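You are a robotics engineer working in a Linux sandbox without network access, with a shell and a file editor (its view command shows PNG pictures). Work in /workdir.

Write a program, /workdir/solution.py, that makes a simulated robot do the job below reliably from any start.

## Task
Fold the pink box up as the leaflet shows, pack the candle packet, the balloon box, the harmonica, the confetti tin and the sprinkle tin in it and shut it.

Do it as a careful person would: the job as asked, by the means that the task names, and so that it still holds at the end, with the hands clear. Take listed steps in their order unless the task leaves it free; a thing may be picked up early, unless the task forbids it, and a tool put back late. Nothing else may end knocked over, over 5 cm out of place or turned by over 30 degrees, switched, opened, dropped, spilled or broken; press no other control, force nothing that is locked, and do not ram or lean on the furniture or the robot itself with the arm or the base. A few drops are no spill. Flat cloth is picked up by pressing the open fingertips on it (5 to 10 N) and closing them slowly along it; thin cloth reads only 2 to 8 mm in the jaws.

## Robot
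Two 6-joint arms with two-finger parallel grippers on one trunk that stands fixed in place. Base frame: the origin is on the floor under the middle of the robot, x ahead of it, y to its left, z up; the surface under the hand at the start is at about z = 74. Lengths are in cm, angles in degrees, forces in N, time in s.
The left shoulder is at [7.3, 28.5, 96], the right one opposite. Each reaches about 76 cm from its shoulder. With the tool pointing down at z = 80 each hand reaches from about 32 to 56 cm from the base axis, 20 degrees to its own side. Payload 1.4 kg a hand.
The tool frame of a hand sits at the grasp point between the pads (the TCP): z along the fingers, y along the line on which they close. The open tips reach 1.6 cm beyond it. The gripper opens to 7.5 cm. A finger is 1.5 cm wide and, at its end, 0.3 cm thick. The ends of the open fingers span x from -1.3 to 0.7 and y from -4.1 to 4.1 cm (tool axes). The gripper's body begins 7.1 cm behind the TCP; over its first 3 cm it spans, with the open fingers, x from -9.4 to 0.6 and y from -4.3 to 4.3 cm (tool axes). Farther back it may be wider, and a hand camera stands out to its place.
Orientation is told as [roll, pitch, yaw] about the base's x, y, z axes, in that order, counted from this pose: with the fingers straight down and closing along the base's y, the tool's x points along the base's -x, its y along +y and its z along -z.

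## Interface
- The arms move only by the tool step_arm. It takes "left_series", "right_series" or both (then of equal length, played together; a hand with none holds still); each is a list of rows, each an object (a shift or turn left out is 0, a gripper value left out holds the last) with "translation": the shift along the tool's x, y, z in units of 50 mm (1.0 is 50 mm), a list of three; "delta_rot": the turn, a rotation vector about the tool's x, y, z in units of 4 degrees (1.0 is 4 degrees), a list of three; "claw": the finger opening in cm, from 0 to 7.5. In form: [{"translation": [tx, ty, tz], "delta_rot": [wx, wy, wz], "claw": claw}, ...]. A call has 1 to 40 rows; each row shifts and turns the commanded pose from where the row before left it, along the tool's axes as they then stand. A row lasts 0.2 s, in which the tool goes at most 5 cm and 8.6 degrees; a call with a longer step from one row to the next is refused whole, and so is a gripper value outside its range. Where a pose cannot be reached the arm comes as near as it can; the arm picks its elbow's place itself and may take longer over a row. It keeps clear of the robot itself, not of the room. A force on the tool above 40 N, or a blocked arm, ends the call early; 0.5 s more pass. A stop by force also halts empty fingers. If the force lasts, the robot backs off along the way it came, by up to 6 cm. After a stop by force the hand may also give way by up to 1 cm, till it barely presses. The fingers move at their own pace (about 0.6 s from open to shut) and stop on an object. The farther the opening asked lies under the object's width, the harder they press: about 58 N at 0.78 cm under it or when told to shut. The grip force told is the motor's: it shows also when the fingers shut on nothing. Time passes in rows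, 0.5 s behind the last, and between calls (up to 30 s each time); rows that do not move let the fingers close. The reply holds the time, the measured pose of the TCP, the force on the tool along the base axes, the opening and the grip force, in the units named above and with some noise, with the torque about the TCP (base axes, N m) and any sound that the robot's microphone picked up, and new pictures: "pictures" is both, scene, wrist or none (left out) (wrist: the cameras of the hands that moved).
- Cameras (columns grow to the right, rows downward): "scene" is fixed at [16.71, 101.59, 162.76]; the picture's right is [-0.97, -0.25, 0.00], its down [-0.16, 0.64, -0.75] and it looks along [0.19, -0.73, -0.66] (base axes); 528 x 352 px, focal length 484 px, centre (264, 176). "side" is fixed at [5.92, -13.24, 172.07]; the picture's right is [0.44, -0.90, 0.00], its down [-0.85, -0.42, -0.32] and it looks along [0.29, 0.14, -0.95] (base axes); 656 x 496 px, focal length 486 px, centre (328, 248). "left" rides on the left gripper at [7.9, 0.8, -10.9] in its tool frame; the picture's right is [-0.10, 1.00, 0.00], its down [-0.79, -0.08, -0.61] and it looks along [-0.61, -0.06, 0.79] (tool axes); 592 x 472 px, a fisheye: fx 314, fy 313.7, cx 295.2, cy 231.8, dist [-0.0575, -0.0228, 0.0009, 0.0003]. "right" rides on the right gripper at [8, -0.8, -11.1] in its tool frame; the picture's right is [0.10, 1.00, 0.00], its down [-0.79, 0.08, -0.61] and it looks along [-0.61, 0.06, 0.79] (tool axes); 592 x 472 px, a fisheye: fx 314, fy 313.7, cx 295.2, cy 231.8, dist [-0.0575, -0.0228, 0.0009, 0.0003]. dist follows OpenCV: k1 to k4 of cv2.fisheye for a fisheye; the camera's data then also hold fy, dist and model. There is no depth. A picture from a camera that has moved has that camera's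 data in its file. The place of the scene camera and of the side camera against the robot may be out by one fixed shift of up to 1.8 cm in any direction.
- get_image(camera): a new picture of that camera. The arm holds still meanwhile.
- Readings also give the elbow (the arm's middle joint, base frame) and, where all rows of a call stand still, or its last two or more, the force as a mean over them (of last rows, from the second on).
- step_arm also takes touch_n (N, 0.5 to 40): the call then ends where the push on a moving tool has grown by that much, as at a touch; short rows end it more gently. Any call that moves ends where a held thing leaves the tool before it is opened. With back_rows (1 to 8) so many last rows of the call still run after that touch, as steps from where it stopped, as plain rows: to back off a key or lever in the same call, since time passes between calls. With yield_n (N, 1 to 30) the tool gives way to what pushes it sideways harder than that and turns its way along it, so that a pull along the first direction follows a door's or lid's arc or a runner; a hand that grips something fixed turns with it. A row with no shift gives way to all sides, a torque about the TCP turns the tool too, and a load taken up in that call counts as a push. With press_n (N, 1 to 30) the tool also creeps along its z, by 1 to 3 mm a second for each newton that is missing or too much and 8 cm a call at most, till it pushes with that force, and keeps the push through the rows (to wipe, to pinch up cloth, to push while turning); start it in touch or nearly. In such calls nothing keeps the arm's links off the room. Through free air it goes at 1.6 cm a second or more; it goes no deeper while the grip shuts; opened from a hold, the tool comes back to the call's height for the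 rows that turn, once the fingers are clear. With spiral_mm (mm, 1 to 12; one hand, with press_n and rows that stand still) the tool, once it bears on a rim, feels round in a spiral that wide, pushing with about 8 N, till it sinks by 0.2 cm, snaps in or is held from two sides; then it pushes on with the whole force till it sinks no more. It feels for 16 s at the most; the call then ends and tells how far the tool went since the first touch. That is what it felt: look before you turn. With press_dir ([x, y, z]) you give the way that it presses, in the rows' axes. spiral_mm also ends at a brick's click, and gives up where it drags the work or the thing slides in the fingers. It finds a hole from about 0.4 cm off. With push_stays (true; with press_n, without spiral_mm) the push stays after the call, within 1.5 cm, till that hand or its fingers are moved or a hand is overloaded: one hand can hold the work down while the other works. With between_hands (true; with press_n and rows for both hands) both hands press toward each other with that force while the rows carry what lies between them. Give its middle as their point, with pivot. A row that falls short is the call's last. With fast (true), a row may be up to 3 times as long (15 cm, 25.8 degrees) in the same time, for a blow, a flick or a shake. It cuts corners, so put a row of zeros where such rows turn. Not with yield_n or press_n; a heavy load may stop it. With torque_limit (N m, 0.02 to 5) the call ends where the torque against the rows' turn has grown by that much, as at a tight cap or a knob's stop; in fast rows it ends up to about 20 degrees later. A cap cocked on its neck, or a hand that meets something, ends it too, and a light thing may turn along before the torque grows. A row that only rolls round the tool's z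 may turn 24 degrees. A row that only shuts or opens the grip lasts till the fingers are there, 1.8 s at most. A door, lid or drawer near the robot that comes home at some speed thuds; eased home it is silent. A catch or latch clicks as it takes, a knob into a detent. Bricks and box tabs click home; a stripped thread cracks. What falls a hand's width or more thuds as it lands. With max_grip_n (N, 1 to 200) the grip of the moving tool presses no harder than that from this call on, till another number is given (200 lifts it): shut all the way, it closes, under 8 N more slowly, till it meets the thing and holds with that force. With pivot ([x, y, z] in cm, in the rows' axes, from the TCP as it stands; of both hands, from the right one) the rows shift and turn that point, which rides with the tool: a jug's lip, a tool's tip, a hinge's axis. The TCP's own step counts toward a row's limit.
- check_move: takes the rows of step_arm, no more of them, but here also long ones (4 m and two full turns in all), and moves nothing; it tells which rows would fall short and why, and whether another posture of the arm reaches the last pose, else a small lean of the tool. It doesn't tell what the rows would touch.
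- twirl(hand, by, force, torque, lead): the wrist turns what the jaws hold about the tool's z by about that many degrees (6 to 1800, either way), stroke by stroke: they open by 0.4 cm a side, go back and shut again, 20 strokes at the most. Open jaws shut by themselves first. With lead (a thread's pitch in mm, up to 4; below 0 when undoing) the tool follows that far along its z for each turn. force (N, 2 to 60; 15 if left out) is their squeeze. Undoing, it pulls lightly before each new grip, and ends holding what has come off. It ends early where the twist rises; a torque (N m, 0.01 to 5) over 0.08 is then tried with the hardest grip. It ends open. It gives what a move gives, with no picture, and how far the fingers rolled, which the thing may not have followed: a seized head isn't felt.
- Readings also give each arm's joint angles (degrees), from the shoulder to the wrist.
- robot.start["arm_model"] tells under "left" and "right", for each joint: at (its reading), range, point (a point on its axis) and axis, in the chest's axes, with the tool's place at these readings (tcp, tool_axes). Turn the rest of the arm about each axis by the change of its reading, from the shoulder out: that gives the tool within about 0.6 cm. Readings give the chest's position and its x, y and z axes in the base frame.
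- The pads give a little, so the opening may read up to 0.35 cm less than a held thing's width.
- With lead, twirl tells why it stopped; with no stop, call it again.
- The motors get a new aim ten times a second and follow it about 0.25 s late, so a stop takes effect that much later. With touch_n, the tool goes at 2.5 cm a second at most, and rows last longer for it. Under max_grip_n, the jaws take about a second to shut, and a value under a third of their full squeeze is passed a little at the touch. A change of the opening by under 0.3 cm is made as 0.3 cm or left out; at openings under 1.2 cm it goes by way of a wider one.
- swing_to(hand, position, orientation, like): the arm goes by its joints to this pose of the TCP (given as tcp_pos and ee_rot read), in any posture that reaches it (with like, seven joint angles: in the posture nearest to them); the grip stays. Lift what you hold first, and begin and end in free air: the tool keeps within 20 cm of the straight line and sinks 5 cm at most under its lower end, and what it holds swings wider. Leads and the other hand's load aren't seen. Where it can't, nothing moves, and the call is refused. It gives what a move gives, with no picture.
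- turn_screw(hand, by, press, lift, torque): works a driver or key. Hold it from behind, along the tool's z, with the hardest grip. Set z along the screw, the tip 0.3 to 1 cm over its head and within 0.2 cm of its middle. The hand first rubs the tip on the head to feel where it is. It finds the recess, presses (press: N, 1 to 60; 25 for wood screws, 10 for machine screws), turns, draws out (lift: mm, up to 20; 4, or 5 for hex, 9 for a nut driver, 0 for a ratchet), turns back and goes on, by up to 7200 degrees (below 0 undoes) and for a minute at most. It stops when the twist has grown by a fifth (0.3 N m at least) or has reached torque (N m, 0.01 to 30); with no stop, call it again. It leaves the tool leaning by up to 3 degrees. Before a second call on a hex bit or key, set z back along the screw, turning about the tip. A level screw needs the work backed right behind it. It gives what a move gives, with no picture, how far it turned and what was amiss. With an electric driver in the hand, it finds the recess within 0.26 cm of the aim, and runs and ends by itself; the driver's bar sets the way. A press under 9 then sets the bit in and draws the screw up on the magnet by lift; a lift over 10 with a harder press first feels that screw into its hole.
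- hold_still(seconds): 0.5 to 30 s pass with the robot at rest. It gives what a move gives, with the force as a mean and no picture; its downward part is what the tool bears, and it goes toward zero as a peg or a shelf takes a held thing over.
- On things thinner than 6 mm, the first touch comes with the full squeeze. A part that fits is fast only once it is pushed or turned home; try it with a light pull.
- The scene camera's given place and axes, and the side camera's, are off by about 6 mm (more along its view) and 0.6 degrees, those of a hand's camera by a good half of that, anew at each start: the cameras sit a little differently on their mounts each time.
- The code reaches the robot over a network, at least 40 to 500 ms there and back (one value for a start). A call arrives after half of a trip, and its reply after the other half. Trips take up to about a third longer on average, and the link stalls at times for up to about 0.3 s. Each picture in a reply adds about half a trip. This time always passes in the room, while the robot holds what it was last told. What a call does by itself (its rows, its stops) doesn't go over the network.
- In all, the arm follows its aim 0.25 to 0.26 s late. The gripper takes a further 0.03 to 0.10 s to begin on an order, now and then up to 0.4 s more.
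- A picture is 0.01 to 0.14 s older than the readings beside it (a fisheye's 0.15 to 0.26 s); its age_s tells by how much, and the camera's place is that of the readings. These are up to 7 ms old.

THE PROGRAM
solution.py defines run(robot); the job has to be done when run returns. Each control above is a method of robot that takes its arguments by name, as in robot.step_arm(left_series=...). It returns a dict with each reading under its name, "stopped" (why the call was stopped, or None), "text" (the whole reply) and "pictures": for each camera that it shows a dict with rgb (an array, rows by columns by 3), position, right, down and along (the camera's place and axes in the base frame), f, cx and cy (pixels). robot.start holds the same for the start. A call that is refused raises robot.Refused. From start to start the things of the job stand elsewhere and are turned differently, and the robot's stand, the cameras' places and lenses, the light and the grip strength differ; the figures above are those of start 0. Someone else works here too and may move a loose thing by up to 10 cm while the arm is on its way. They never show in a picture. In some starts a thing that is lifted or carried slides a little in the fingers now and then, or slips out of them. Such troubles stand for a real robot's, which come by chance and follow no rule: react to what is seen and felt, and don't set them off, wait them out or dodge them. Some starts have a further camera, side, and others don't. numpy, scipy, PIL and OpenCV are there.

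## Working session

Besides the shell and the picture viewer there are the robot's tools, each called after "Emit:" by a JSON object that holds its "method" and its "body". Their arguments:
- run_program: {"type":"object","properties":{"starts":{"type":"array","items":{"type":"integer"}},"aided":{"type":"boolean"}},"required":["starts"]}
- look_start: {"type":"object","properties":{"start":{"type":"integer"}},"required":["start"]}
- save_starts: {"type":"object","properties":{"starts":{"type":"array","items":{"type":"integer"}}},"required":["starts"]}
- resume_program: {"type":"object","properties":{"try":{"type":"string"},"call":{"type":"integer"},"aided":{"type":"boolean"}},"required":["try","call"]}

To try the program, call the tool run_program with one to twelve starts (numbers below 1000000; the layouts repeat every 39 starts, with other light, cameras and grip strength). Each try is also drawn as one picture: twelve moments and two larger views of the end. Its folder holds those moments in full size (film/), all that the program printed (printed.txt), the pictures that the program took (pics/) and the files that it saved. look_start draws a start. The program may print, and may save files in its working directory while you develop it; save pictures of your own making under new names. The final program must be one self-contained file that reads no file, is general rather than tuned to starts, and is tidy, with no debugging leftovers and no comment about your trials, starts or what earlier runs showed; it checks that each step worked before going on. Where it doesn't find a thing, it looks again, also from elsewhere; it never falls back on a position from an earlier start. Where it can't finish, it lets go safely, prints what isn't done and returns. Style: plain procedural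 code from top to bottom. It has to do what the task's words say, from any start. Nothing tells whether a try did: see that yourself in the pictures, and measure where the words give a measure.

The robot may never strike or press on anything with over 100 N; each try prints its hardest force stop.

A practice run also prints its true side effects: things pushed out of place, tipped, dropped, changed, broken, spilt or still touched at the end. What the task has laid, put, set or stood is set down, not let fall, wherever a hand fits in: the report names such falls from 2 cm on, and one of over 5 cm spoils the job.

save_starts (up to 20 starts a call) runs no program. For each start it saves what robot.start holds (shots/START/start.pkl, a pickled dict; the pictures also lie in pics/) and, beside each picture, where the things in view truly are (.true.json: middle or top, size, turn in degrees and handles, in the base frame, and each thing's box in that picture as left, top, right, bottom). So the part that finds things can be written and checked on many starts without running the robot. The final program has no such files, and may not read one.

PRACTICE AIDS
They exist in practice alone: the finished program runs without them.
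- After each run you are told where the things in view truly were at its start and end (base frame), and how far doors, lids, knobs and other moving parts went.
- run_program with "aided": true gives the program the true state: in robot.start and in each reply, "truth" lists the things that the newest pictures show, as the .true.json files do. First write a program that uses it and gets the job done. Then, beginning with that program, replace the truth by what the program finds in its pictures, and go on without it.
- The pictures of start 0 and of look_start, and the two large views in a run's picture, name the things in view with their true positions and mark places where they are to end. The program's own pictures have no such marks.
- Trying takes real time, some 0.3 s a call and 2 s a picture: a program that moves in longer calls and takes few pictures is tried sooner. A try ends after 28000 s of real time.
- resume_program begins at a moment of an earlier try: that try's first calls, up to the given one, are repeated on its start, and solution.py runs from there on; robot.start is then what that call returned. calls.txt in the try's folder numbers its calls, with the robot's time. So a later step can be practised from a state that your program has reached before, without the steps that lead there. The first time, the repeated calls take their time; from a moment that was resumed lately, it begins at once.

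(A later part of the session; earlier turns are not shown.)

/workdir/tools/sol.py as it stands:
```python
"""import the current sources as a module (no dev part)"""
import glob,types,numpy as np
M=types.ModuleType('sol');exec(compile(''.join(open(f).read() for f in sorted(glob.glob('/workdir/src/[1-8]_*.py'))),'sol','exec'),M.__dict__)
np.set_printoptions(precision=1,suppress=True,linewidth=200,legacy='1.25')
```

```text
truly, at the start (base frame, cm): pink box middle [43.0, 14.3, 74.1], turned 13.0 degrees; candle packet middle [36.0, -10.9, 74.8], turned 169.0 degrees; pink box inside top [42.9, 14.5, 74.3], turned 13.0 degrees; balloon box middle [54.3, -14.2, 74.9], turned 58.0 degrees; harmonica middle [42.6, -22.1, 74.8], turned -164.0 degrees; confetti tin middle [27.2, -4.5, 74.8], turned 15.0 degrees; sprinkle tin middle [43.2, -6.9, 74.9], turned -174.0 degrees; pink box left back ear middle [29.8, 20.1, 74.1], turned to 0.0 degrees (shut 90.0, open 0.0); pink box left side middle [31.6, 11.7, 74.1], turned to 0.0 degrees (shut 90.0, open 0.0); pink box back wall middle [41.1, 22.7, 74.1], turned to -0.0 degrees (shut 90.0, open 0.0); pink box left lid wing middle [28.8, 28.5, 74.1], turned to 0.0 degrees (shut 90.0, open 0.0); pink box lid middle [39.3, 30.6, 74.1], turned to -0.0 degrees (shut 90.0, open 0.0); pink box left front ear middle [33.6, 3.2, 74.1], turned to 0.0 degrees (shut 90.0, open 0.0); pink box front wall middle [44.9, 5.9, 74.1], turned to -0.0 degrees (shut 90.0, open 0.0); pink box wall top middle [45.4, 3.6, 74.1], turned to -0.0 degrees (shut 90.0, open 0.0); pink box right back ear middle [52.4, 25.2, 74.1], turned to 0.0 degrees (shut 90.0, open 0.0)
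truly, at the end (base frame, cm): pink box middle [40.8, 2.9, 74.1], turned 10.0 degrees; candle packet middle [45.3, 1.6, 75.1], turned 105.0 degrees; pink box inside top [40.8, 3.0, 74.3], turned 10.0 degrees; balloon box middle [35.4, 3.6, 75.2], turned 101.0 degrees; harmonica middle [37.5, -0.7, 75.1], turned -170.0 degrees; confetti tin middle [45.0, 6.9, 75.1], turned 33.0 degrees; sprinkle tin middle [40.3, 6.1, 75.2], turned -166.0 degrees; pink box back wall middle [39.6, 9.5, 76.1], turned to 87.0 degrees (shut 90.0, open 0.0); pink box left back ear middle [32.4, 7.8, 76.1], turned to 89.4 degrees (shut 90.0, open 0.0); pink box left front ear middle [34.8, -4.7, 76.1], turned to 89.5 degrees (shut 90.0, open 0.0); pink box lid middle [40.7, 3.6, 77.7], turned to 96.1 degrees (shut 90.0, open 0.0); pink box wall top middle [42.0, -3.4, 78.0], turned to 91.5 degrees (shut 90.0, open 0.0); pink box left lid wing middle [31.6, 1.8, 76.3], turned to 88.4 degrees (shut 90.0, open 0.0); pink box front wall middle [42.0, -3.7, 76.1], turned to 89.2 degrees (shut 90.0, open 0.0); pink box left side middle [31.3, 1.2, 76.1], turned to 89.7 degrees (shut 90.0, open 0.0); pink box inner wall middle [41.9, -3.0, 76.1], turned to 87.5 degrees (shut 90.0, open 0.0)
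truly, parts that move: pink box left back ear turns from 90 (shut) to 0 (open) degrees: 0 at the start, 0 to 172 on the way, 89.4 at the end; pink box left side turns from 90 (shut) to 0 (open) degrees: 0 at the start, 0 to 89.9 on the way, 89.7 at the end; pink box back wall turns from 90 (shut) to 0 (open) degrees: -0 at the start, -0.2 to 90.7 on the way, 87 at the end; pink box left lid wing turns from 90 (shut) to 0 (open) degrees: 0 at the start, 0 to 91.5 on the way, 88.4 at the end; pink box lid turns from 90 (shut) to 0 (open) degrees: -0 at the start, -1 to 96.1 on the way, 96.1 at the end; pink box left front ear turns from 90 (shut) to 0 (open) degrees: 0 at the start, 0 to 107.1 on the way, 89.5 at the end; pink box front wall turns from 90 (shut) to 0 (open) degrees: -0 at the start, -0 to 91.2 on the way, 89.2 at the end; pink box wall top turns from 90 (shut) to 0 (open) degrees: -0 at the start, -0 to 98.1 on the way, 91.5 at the end
end 547 {'sL': 91, 'sR': 90, 'feL': 90, 'feR': 90, 'top': 90, 'fr': 89, 'in': 89, 'flap': 84, 'wR': 88, 'wL': 92, 'beR': 94, 'beL': 93, 'back': 85, 'lid': 92}

start 89: the program ran to its end; ended at 1682 s after 665 calls; force stops 3, the hardest at 40 N; side effects: none; picture: runs/130_start89/film.png
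truly, at the start (base frame, cm): pink box middle [52.3, 17.3, 74.1], turned 11.0 degrees; candle packet middle [57.0, -16.2, 74.8], turned -124.0 degrees; pink box inside top [52.3, 17.5, 74.3], turned 11.0 degrees; balloon box middle [71.6, -2.9, 74.9], turned 73.0 degrees; harmonica middle [47.1, -5.0, 74.8], turned 138.0 degrees; confetti tin middle [60.4, -6.8, 74.8], turned 73.0 degrees; sprinkle tin middle [37.3, -6.2, 74.9], turned 1.0 degrees; pink box left side middle [40.9, 15.1, 74.1], turned to 0.0 degrees (shut 90.0, open 0.0); pink box left back ear middle [39.3, 23.5, 74.1], turned to 0.0 degrees (shut 90.0, open 0.0); pink box left front ear middle [42.6, 6.5, 74.1], turned to 0.0 degrees (shut 90.0, open 0.0); pink box left lid wing middle [38.7, 32.0, 74.1], turned to 0.0 degrees (shut 90.0, open 0.0); pink box back wall middle [50.7, 25.8, 74.1], turned to -0.0 degrees (shut 90.0, open 0.0); pink box front wall middle [53.9, 8.8, 74.1], turned to -0.0 degrees (shut 90.0, open 0.0); pink box lid middle [49.2, 33.7, 74.1], turned to -0.0 degrees (shut 90.0, open 0.0); pink box wall top middle [54.4, 6.6, 74.1], turned to -0.0 degrees (shut 90.0, open 0.0); pink box inner wall middle [54.8, 4.4, 74.1], turned to 0.0 degrees (shut 90.0, open 0.0)
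truly, at the end (base frame, cm): pink box middle [40.8, 2.6, 74.1], turned 11.0 degrees; candle packet middle [45.0, 1.4, 75.1], turned -79.0 degrees; pink box inside top [40.8, 2.8, 74.3], turned 11.0 degrees; balloon box middle [35.2, 3.3, 75.2], turned 101.0 degrees; harmonica middle [37.0, -0.9, 75.1], turned -170.0 degrees; confetti tin middle [44.8, 6.8, 75.1], turned 164.0 degrees; sprinkle tin middle [40.4, 5.9, 75.2], turned 29.0 degrees; pink box back wall middle [39.5, 9.2, 76.1], turned to 87.0 degrees (shut 90.0, open 0.0); pink box left back ear middle [32.3, 7.4, 76.1], turned to 89.4 degrees (shut 90.0, open 0.0); pink box right back ear middle [46.9, 10.2, 76.1], turned to 89.3 degrees (shut 90.0, open 0.0); pink box left front ear middle [34.9, -5.0, 76.1], turned to 89.5 degrees (shut 90.0, open 0.0); pink box lid middle [40.7, 3.3, 77.7], turned to 96.0 degrees (shut 90.0, open 0.0); pink box wall top middle [42.0, -3.6, 78.1], turned to 90.1 degrees (shut 90.0, open 0.0); pink box front wall middle [42.0, -4.0, 76.1], turned to 89.2 degrees (shut 90.0, open 0.0); pink box inner wall middle [41.9, -3.3, 76.1], turned to 88.8 degrees (shut 90.0, open 0.0); pink box left lid wing middle [31.6, 1.4, 76.3], turned to 88.1 degrees (shut 90.0, open 0.0)
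truly, parts that move: pink box left side turns from 90 (shut) to 0 (open) degrees: 0 at the start, 0 to 89.8 on the way, 89.7 at the end; pink box left back ear turns from 90 (shut) to 0 (open) degrees: 0 at the start, 0 to 172 on the way, 89.4 at the end; pink box left front ear turns from 90 (shut) to 0 (open) degrees: 0 at the start, 0 to 113.2 on the way, 89.5 at the end; pink box left lid wing turns from 90 (shut) to 0 (open) degrees: 0 at the start, 0 to 91.3 on the way, 88.1 at the end; pink box back wall turns from 90 (shut) to 0 (open) degrees: -0 at the start, -0.1 to 90.7 on the way, 87 at the end; pink box front wall turns from 90 (shut) to 0 (open) degrees: -0 at the start, -0 to 91.2 on the way, 89.2 at the end; pink box lid turns from 90 (shut) to 0 (open) degrees: -0 at the start, -0.9 to 96.1 on the way, 96 at the end; pink box wall top turns from 90 (shut) to 0 (open) degrees: -0 at the start, -0 to 90.5 on the way, 90.1 at the end
end 665 {'sL': 90, 'sR': 90, 'feL': 90, 'feR': 90, 'top': 90, 'fr': 89, 'in': 89, 'flap': 84, 'wR': 94, 'wL': 86, 'beR': 93, 'beL': 93, 'back': 84, 'lid': 93}

start 144: the program ran to its end; ended at 527 s after 201 calls; force stops 2, the hardest at 58 N; side effects: none; picture: runs/130_start144/film.png
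truly, at the start (base frame, cm): pink box middle [52.2, 7.9, 74.1], turned -31.0 degrees; candle packet middle [40.2, -17.9, 74.8], turned -82.0 degrees; pink box inside top [52.3, 8.1, 74.3], turned -31.0 degrees; balloon box middle [54.1, -18.9, 74.9], turned -130.0 degrees; harmonica middle [35.4, -6.2, 74.8], turned -176.0 degrees; confetti tin middle [35.1, -25.1, 74.8], turned -19.0 degrees; sprinkle tin middle [42.3, -30.7, 74.9], turned 160.0 degrees; pink box left front ear middle [37.8, 6.3, 74.1], turned to 0.0 degrees (shut 90.0, open 0.0); pink box left side middle [42.2, 13.8, 74.1], turned to 0.0 degrees (shut 90.0, open 0.0); pink box inner wall middle [45.5, -3.4, 74.1], turned to 0.0 degrees (shut 90.0, open 0.0); pink box wall top middle [46.7, -1.5, 74.1], turned to -0.0 degrees (shut 90.0, open 0.0); pink box front wall middle [47.8, 0.5, 74.1], turned to -0.0 degrees (shut 90.0, open 0.0); pink box left back ear middle [46.6, 21.2, 74.1], turned to 0.0 degrees (shut 90.0, open 0.0); pink box back wall middle [56.6, 15.3, 74.1], turned to -0.0 degrees (shut 90.0, open 0.0); pink box left lid wing middle [51.8, 28.0, 74.1], turned to 0.0 degrees (shut 90.0, open 0.0); pink box right front ear middle [57.7, -5.5, 74.1], turned to 0.0 degrees (shut 90.0, open 0.0)
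truly, at the end (base frame, cm): pink box middle [61.7, 6.0, 74.2], turned -23.0 degrees; candle packet middle [40.2, -17.9, 74.8], turned -82.0 degrees; pink box inside top [61.8, 6.1, 74.3], turned -23.0 degrees; balloon box middle [54.1, -18.9, 74.9], turned -130.0 degrees; harmonica middle [51.7, -28.2, 74.8], turned -176.0 degrees; confetti tin middle [35.1, -25.1, 74.8], turned -19.0 degrees; sprinkle tin middle [42.3, -30.7, 74.9], turned 160.0 degrees; pink box left lid wing middle [58.5, 25.7, 74.2], turned to 0.1 degrees (shut 90.0, open 0.0); pink box left back ear middle [54.6, 18.2, 75.1], turned to 0.0 degrees (shut 90.0, open 0.0); pink box left side middle [51.2, 10.4, 75.1], turned to 29.5 degrees (shut 90.0, open 0.0); pink box left front ear middle [47.9, 2.3, 75.1], turned to 0.0 degrees (shut 90.0, open 0.0); pink box lid middle [68.2, 21.4, 74.2], turned to -0.0 degrees (shut 90.0, open 0.0); pink box inner wall middle [56.6, -6.2, 74.2], turned to -0.0 degrees (shut 90.0, open 0.0); pink box lid flap middle [71.1, 28.5, 74.2], turned to 0.0 degrees (shut 90.0, open 0.0); pink box back wall middle [65.0, 13.9, 74.2], turned to 0.0 degrees (shut 90.0, open 0.0)
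truly, parts that move: pink box left front ear turns from 90 (shut) to 0 (open) degrees: 0 at the start, 0 to 0 on the way, 0 at the end; pink box left side turns from 90 (shut) to 0 (open) degrees: 0 at the start, 0 to 38.3 on the way, 29.5 at the end; pink box inner wall turns from 90 (shut) to 0 (open) degrees: 0 at the start, 0 to 0 on the way, -0 at the end; pink box wall top turns from 90 (shut) to 0 (open) degrees: -0 at the start, -0 to -0 on the way, -0 at the end; pink box front wall turns from 90 (shut) to 0 (open) degrees: -0 at the start, -0 to 0.8 on the way, 0.1 at the end; pink box left back ear turns from 90 (shut) to 0 (open) degrees: 0 at the start, 0 to 0 on the way, 0 at the end; pink box back wall turns from 90 (shut) to 0 (open) degrees: -0 at the start, -1.2 to 0.1 on the way, 0 at the end; pink box left lid wing turns from 90 (shut) to 0 (open) degrees: 0 at the start, 0 to 0.1 on the way, 0.1 at the end
FAILED in raise_sides 196 folding the sideL
```

```bash
cd /workdir; cat runs/130_start144/trace.txt | cut -c1-3500; echo; grep RAISE_SIDES runs/129_start105/trace.txt | cut -c1-2500;  echo; grep RAISE_SIDES runs/123_start66/trace.txt | cut -c1-2500
```

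```text
PREPARE 0: c c c c c c c c c c scan_table 
CLEAR_WAY 47: move_thing(harmonica) (con0.4 har0.4 spr0.6 can0.5) (bal0.7 har0.6) 
RAISE_SIDES 62: [64 @52,8/-31] [66 sL=2] prise(sideL) [73 sL=10] stroke(sideL) >48 [76 sL=17] stroke(sideL) >59 [79 sL=24] stroke(sideL) >70 [82 sL=29 @54,7/-31] carry(sideL) { moving the box: the left hand cannot reach its aim } recover [94 @55,7/-28 e0.9 again] [96 @56,7/-29 e0.6] [98 sL=30 @56,7/-28 e0.6] stroke(sideL) { folding the sideL: the left hand cannot reach its aim } recover [109 sL=29] stroke(sideL) >66 [112 sL=30 @57,7/-28] stroke(sideL) >63 [115 sL=30 @58,7/-27] stroke(sideL) <STOP 117 stopped in row 7 (left hand): the force on the tool passed its limit a> { folding the sideL: stopped in row 7 (left hand): the force on the tool passed its limit at } recover [124 @58,6/-25] [126 sL=30] stroke(sideL) <STOP 128 stopped in row 12 (left hand): the force on the tool passed its limit > { folding the sideL: stopped in row 12 (left hand): the force on the tool passed its limit a } recover [135 @62,5/-23] [139 sL=29] stroke(sideL) >47 [142 sL=29] stroke(sideL) >47 [145 sL=30] stroke(sideL) >48 [148 sL=30] stroke(sideL) >48 [151 sL=30] stroke(sideL) >48 [154 sL=29] stroke(sideL) >47 [157 sL=30] stroke(sideL) >48 [160 sL=29 e0.6] stroke(sideL) >47 [163 sL=30] stroke(sideL) >48 [166 sL=30] stroke(sideL) >48 [169 sL=30] stroke(sideL) >48 [172 sL=30 e0.6] stroke(sideL) >48 [175 sL=30 @62,6/-23] stroke(sideL) >48 [178 sL=29] stroke(sideL) >47 [181 sL=30 @62,5/-23] stroke(sideL) >48 [184 sL=29 @62,6/-23] stroke(sideL) >47 [187 sL=30 @62,5/-23 e0.6] stroke(sideL) >48 [190 sL=29 @62,6/-23] stroke(sideL) >47 [193 sL=30] stroke(sideL) >48 [196 sL=30] 
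FAILED folding the sideL ['raise_sides', 'bend', 'insist'] recover 

RAISE_SIDES 60: [62 @52,8/-31] [64 sL=3] prise(sideL) [72 sL=8] stroke(sideL) <STOP 73 stopped in row 6 (left hand): the force on the tool passed its limit a> { folding the sideL: stopped in row 6 (left hand): the force on the tool passed its limit at } recover [82 sL=9] stroke(sideL) >46 [85 sL=16] stroke(sideL) >58 [88 sL=24] stroke(sideL) >70 [91 sL=29 @54,7/-31 e0.6] carry(sideL) [93 @54,8/-31] { moving the box: the side is not between the fingers } recover carry(sideL) [101 @56,7/-26] [104 sL=31 @45,27/-2] [106 e0.6] [108 sL=30 e0.6] stroke(sideL) >97 [111 sL=34 @46,28/-1 e0.6] stroke(sideL) >106 [114 sL=49 @47,28/-1] stroke(sideL) >111 [117 sL=53 e0.6] stroke(sideL) >111 [120 sL=54] carry(sideL) [125 sL=51 @41,27/1 e0.6] carry(sideL) [130 sL=52 @39,27/1] [134 sR=3] prise(sideR) [140 sR=8 @39,28/1] stroke(sideR) >44 [143 sR=15 @38,28/0] stroke(sideR) >57 [146 sR=17 @37,28/-0] stroke(sideR) >59 [149 sR=21 @35,28/-1] carry(sideL) [151 @35,27/-1 e0.7] [154 sL=55 @39,27/1 e0.6] [156 @40,27/1] [158 sR=21 @39,27/1] stroke(sideR) >83 [161 sR=30 @37,28/-1] stroke(sideR) <STOP 163 stopped in row 11 (left hand): the force on the tool passed its limit > { folding the sideR: stopped in row 11 (left hand): the force on the tool passed its limit a } recover [170 @35,28/-3] [172 sR=30] carry(sideL) [174 @34,27/-3 e0.7] [177 sL=55 @39,27/0] [179 @40,27/0] [181 sR=30] stroke(sideR) >97 [184 sR=43 @38,27/-1] stroke(sideR) >111 [187 sR=53 @37,28/-1] stroke(sideR) >111 [190 sR=55 @35,28/-2] 

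RAISE_SIDES 61: [63 @52,8/-30 e0.6] [65 sL=2 e0.6] prise(sideL) [73 sL=10 e0.6] stroke(sideL) >48 [76 sL=16 e0.6] stroke(sideL) >58 [79 sL=23 e0.6] stroke(sideL) >68 [82 sL=30 @53,8/-31 e0.6] carry(sideL) [85 e0.6] [88 sL=30 @45,28/-1 e1.1] [91 e0.9] [93 sL=30 e0.9] stroke(sideL) >97 [96 sL=35 @46,28/0 e1.0] stroke(sideL) >109 [99 sL=38 @48,28/1 e0.9] stroke(sideL) >111 [102 sL=52 e0.9] stroke(sideL) >110 [105 sL=53 e0.8] carry(sideL) [107 e0.8] [110 sL=53 @40,27/2 e1.1] [112 @41,27/2 e0.6] [114 sR=3 e0.6] prise(sideR) [121 sR=10 @40,27/1 e0.7] stroke(sideR) >48 [124 sR=15 @39,27/1 e0.7] stroke(sideR) >57 [127 sR=19 @38,27/0 e0.8] stroke(sideR) >80 [130 sR=30 @35,28/-2 e0.9] carry(sideL) [132 e1.3] [135 sL=54 @39,27/1 e1.1] [137 e0.7] [139 sR=30 e0.7] stroke(sideR) >97 [142 sR=43 @37,27/-0 e0.7] stroke(sideR) >111 [145 sR=58 @36,27/-1 e0.8] 
```

```bash
cd /workdir; sed -i "s/if 'held thing' not in t or 'squeeze' not in fn: o.append(fn+':'+re.sub(r'stopped in row \\\\d+ ','',t\[6:62\]))/if 'held thing' not in t and 'force on' not in t: o.append(fn+':'+t[6:62])/" tools/an.py; sed -i "s/if t\[0\]=='{': o.append(fn+':'+t.split(':',1)\[1\]\[:48\].strip(' }'))/if t[0]=='{': o.append(fn+':'+('FORCE' if 'force on' in t else t.split(':',1)[1][:48].strip(' }')))/" tools/an.py; python tools/an.py 130 | grep -v '^144' | cut -c1-900; grep -ho 'stand_near_side.*squeeze_front' runs/130_*/trace.txt | sed 's/ @[-0-9,/]*//g; s/stand_//g; s/swing(left)//' | cut -c1-200
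```

```text
55: hold_front:FORCE
56: move_thing(harmonica):the harmonica is not between the fingers | scan_table:there is no way to take the harmonica | raise_sid:strokex10 | stroke(sideR):FORCE | crease_li:prisex4 | crease_li:strokex19 | stroke(wingR):FORCE | push_lid[458 back=49(41) @40,13/-0 e1.0]
57: move_thing(harmonica):the harmonica is not between the fingers | raise_sid:strokex9 | crease_ho:strokex5 | stroke(hood):FORCE | stroke(wingL)[397 wL=38(91) @43,13/-4] | raise_bac:tuck_earx3 | lift_lid[443 @40,12/1 again]
58: raise_sid:strokex9 | crease_ho:strokex5 | push_lid[492 lid=-4(6) @41,3/10 again]
59: clear_way:move_thingx6 | move_thing(confetti tin):row 3 (row 3: the arm would meet the robot's bo | move_thing(confetti tin):row 3 (row 3: the arm would meet the robot's bo | fold_fron:sweep_earx3 | sweep_ear(L):FORCE | stroke(wingL)[386 wL=42(91)] | pack_all:move_thingx7 | scan_table:the harmonica is not where it was seen
60: raise_sid:strokex11 | stroke(sideL):FORCE | crease_ho:strokex5 | push_lid[518 lid=-4(6) @41,3/11 again]
61: move_thing(confetti tin):the confetti tin is not between the fingers | push_lid[496 lid=-3(6) @41,3/11 again] | hook_front[506 @40,3/11 again]
63: raise_sid:strokex9 | stroke(sideR):FORCE | crease_ho:strokex5
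83: fold_fron:sweep_earx3 | sweep_ear(R):FORCE | sweep_ear(R)[129 feR=0(57) @41,29/1] | close_fro:carryx2 | hold_front:FORCE
87: crease_ho:strokex5 | crease_front[203 again] | move_thing(candle packet):the candle packet is not between the fingers
89: raise_sid:strokex12 | stroke(sideL)[131 sL=57 again] | stroke(sideR):FORCE | stroke(sideR):FORCE | crease_ho:strokex5 | close_fro:carryx2 | hold_front:FORCE | crease_li:prisex7 | raise_bac:tuck_earx3 | move_thing(harmonica):stopped in row 8 (right hand): the held thing l
near_side far_side [246 sL=76] [253 sR=76] roll_hood  >225 squeeze_front
near_side far_side [249 sL=76] [256 sR=77] roll_hood  >222 squeeze_front
near_side far_side [271 sL=76] [278 sR=83] roll_hood  >221 squeeze_front
near_side [224] far_side [228 sL=76] [235 sR=81] roll_hood  >222 squeeze_front
near_side [264] far_side [270 sL=76] [277 sR=80] roll_hood  >226 squeeze_front
near_side [270] far_side [277 sL=81] [284 sR=83] roll_hood  >221 squeeze_front
near_side [233] far_side [239 sL=76] [246 sR=79] roll_hood  >224 squeeze_front
near_side far_side [252 sL=76] [256 sR=77] roll_hood  >226 squeeze_front
near_side far_side [243 sL=76] [250 sR=77] roll_hood  >220 squeeze_front
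near_side [222] far_side [229 sL=76] [236 sR=84] roll_hood  >220 squeeze_front
near_side [314] far_side [321 sL=77] [328 sR=81] roll_hood  >223 squeeze_front
```

```bash
cd /workdir && wc -l src/* && ls
```

```text
  530 src/1_arm.py
  119 src/2_model.py
  393 src/3_see.py
  686 src/4_fold.py
  261 src/5_items.py
  129 src/6_main.py
  169 src/9_dev.py
 2287 total
dev
pics
runs
shots
solution.py
src
start0
tmp
tools
```

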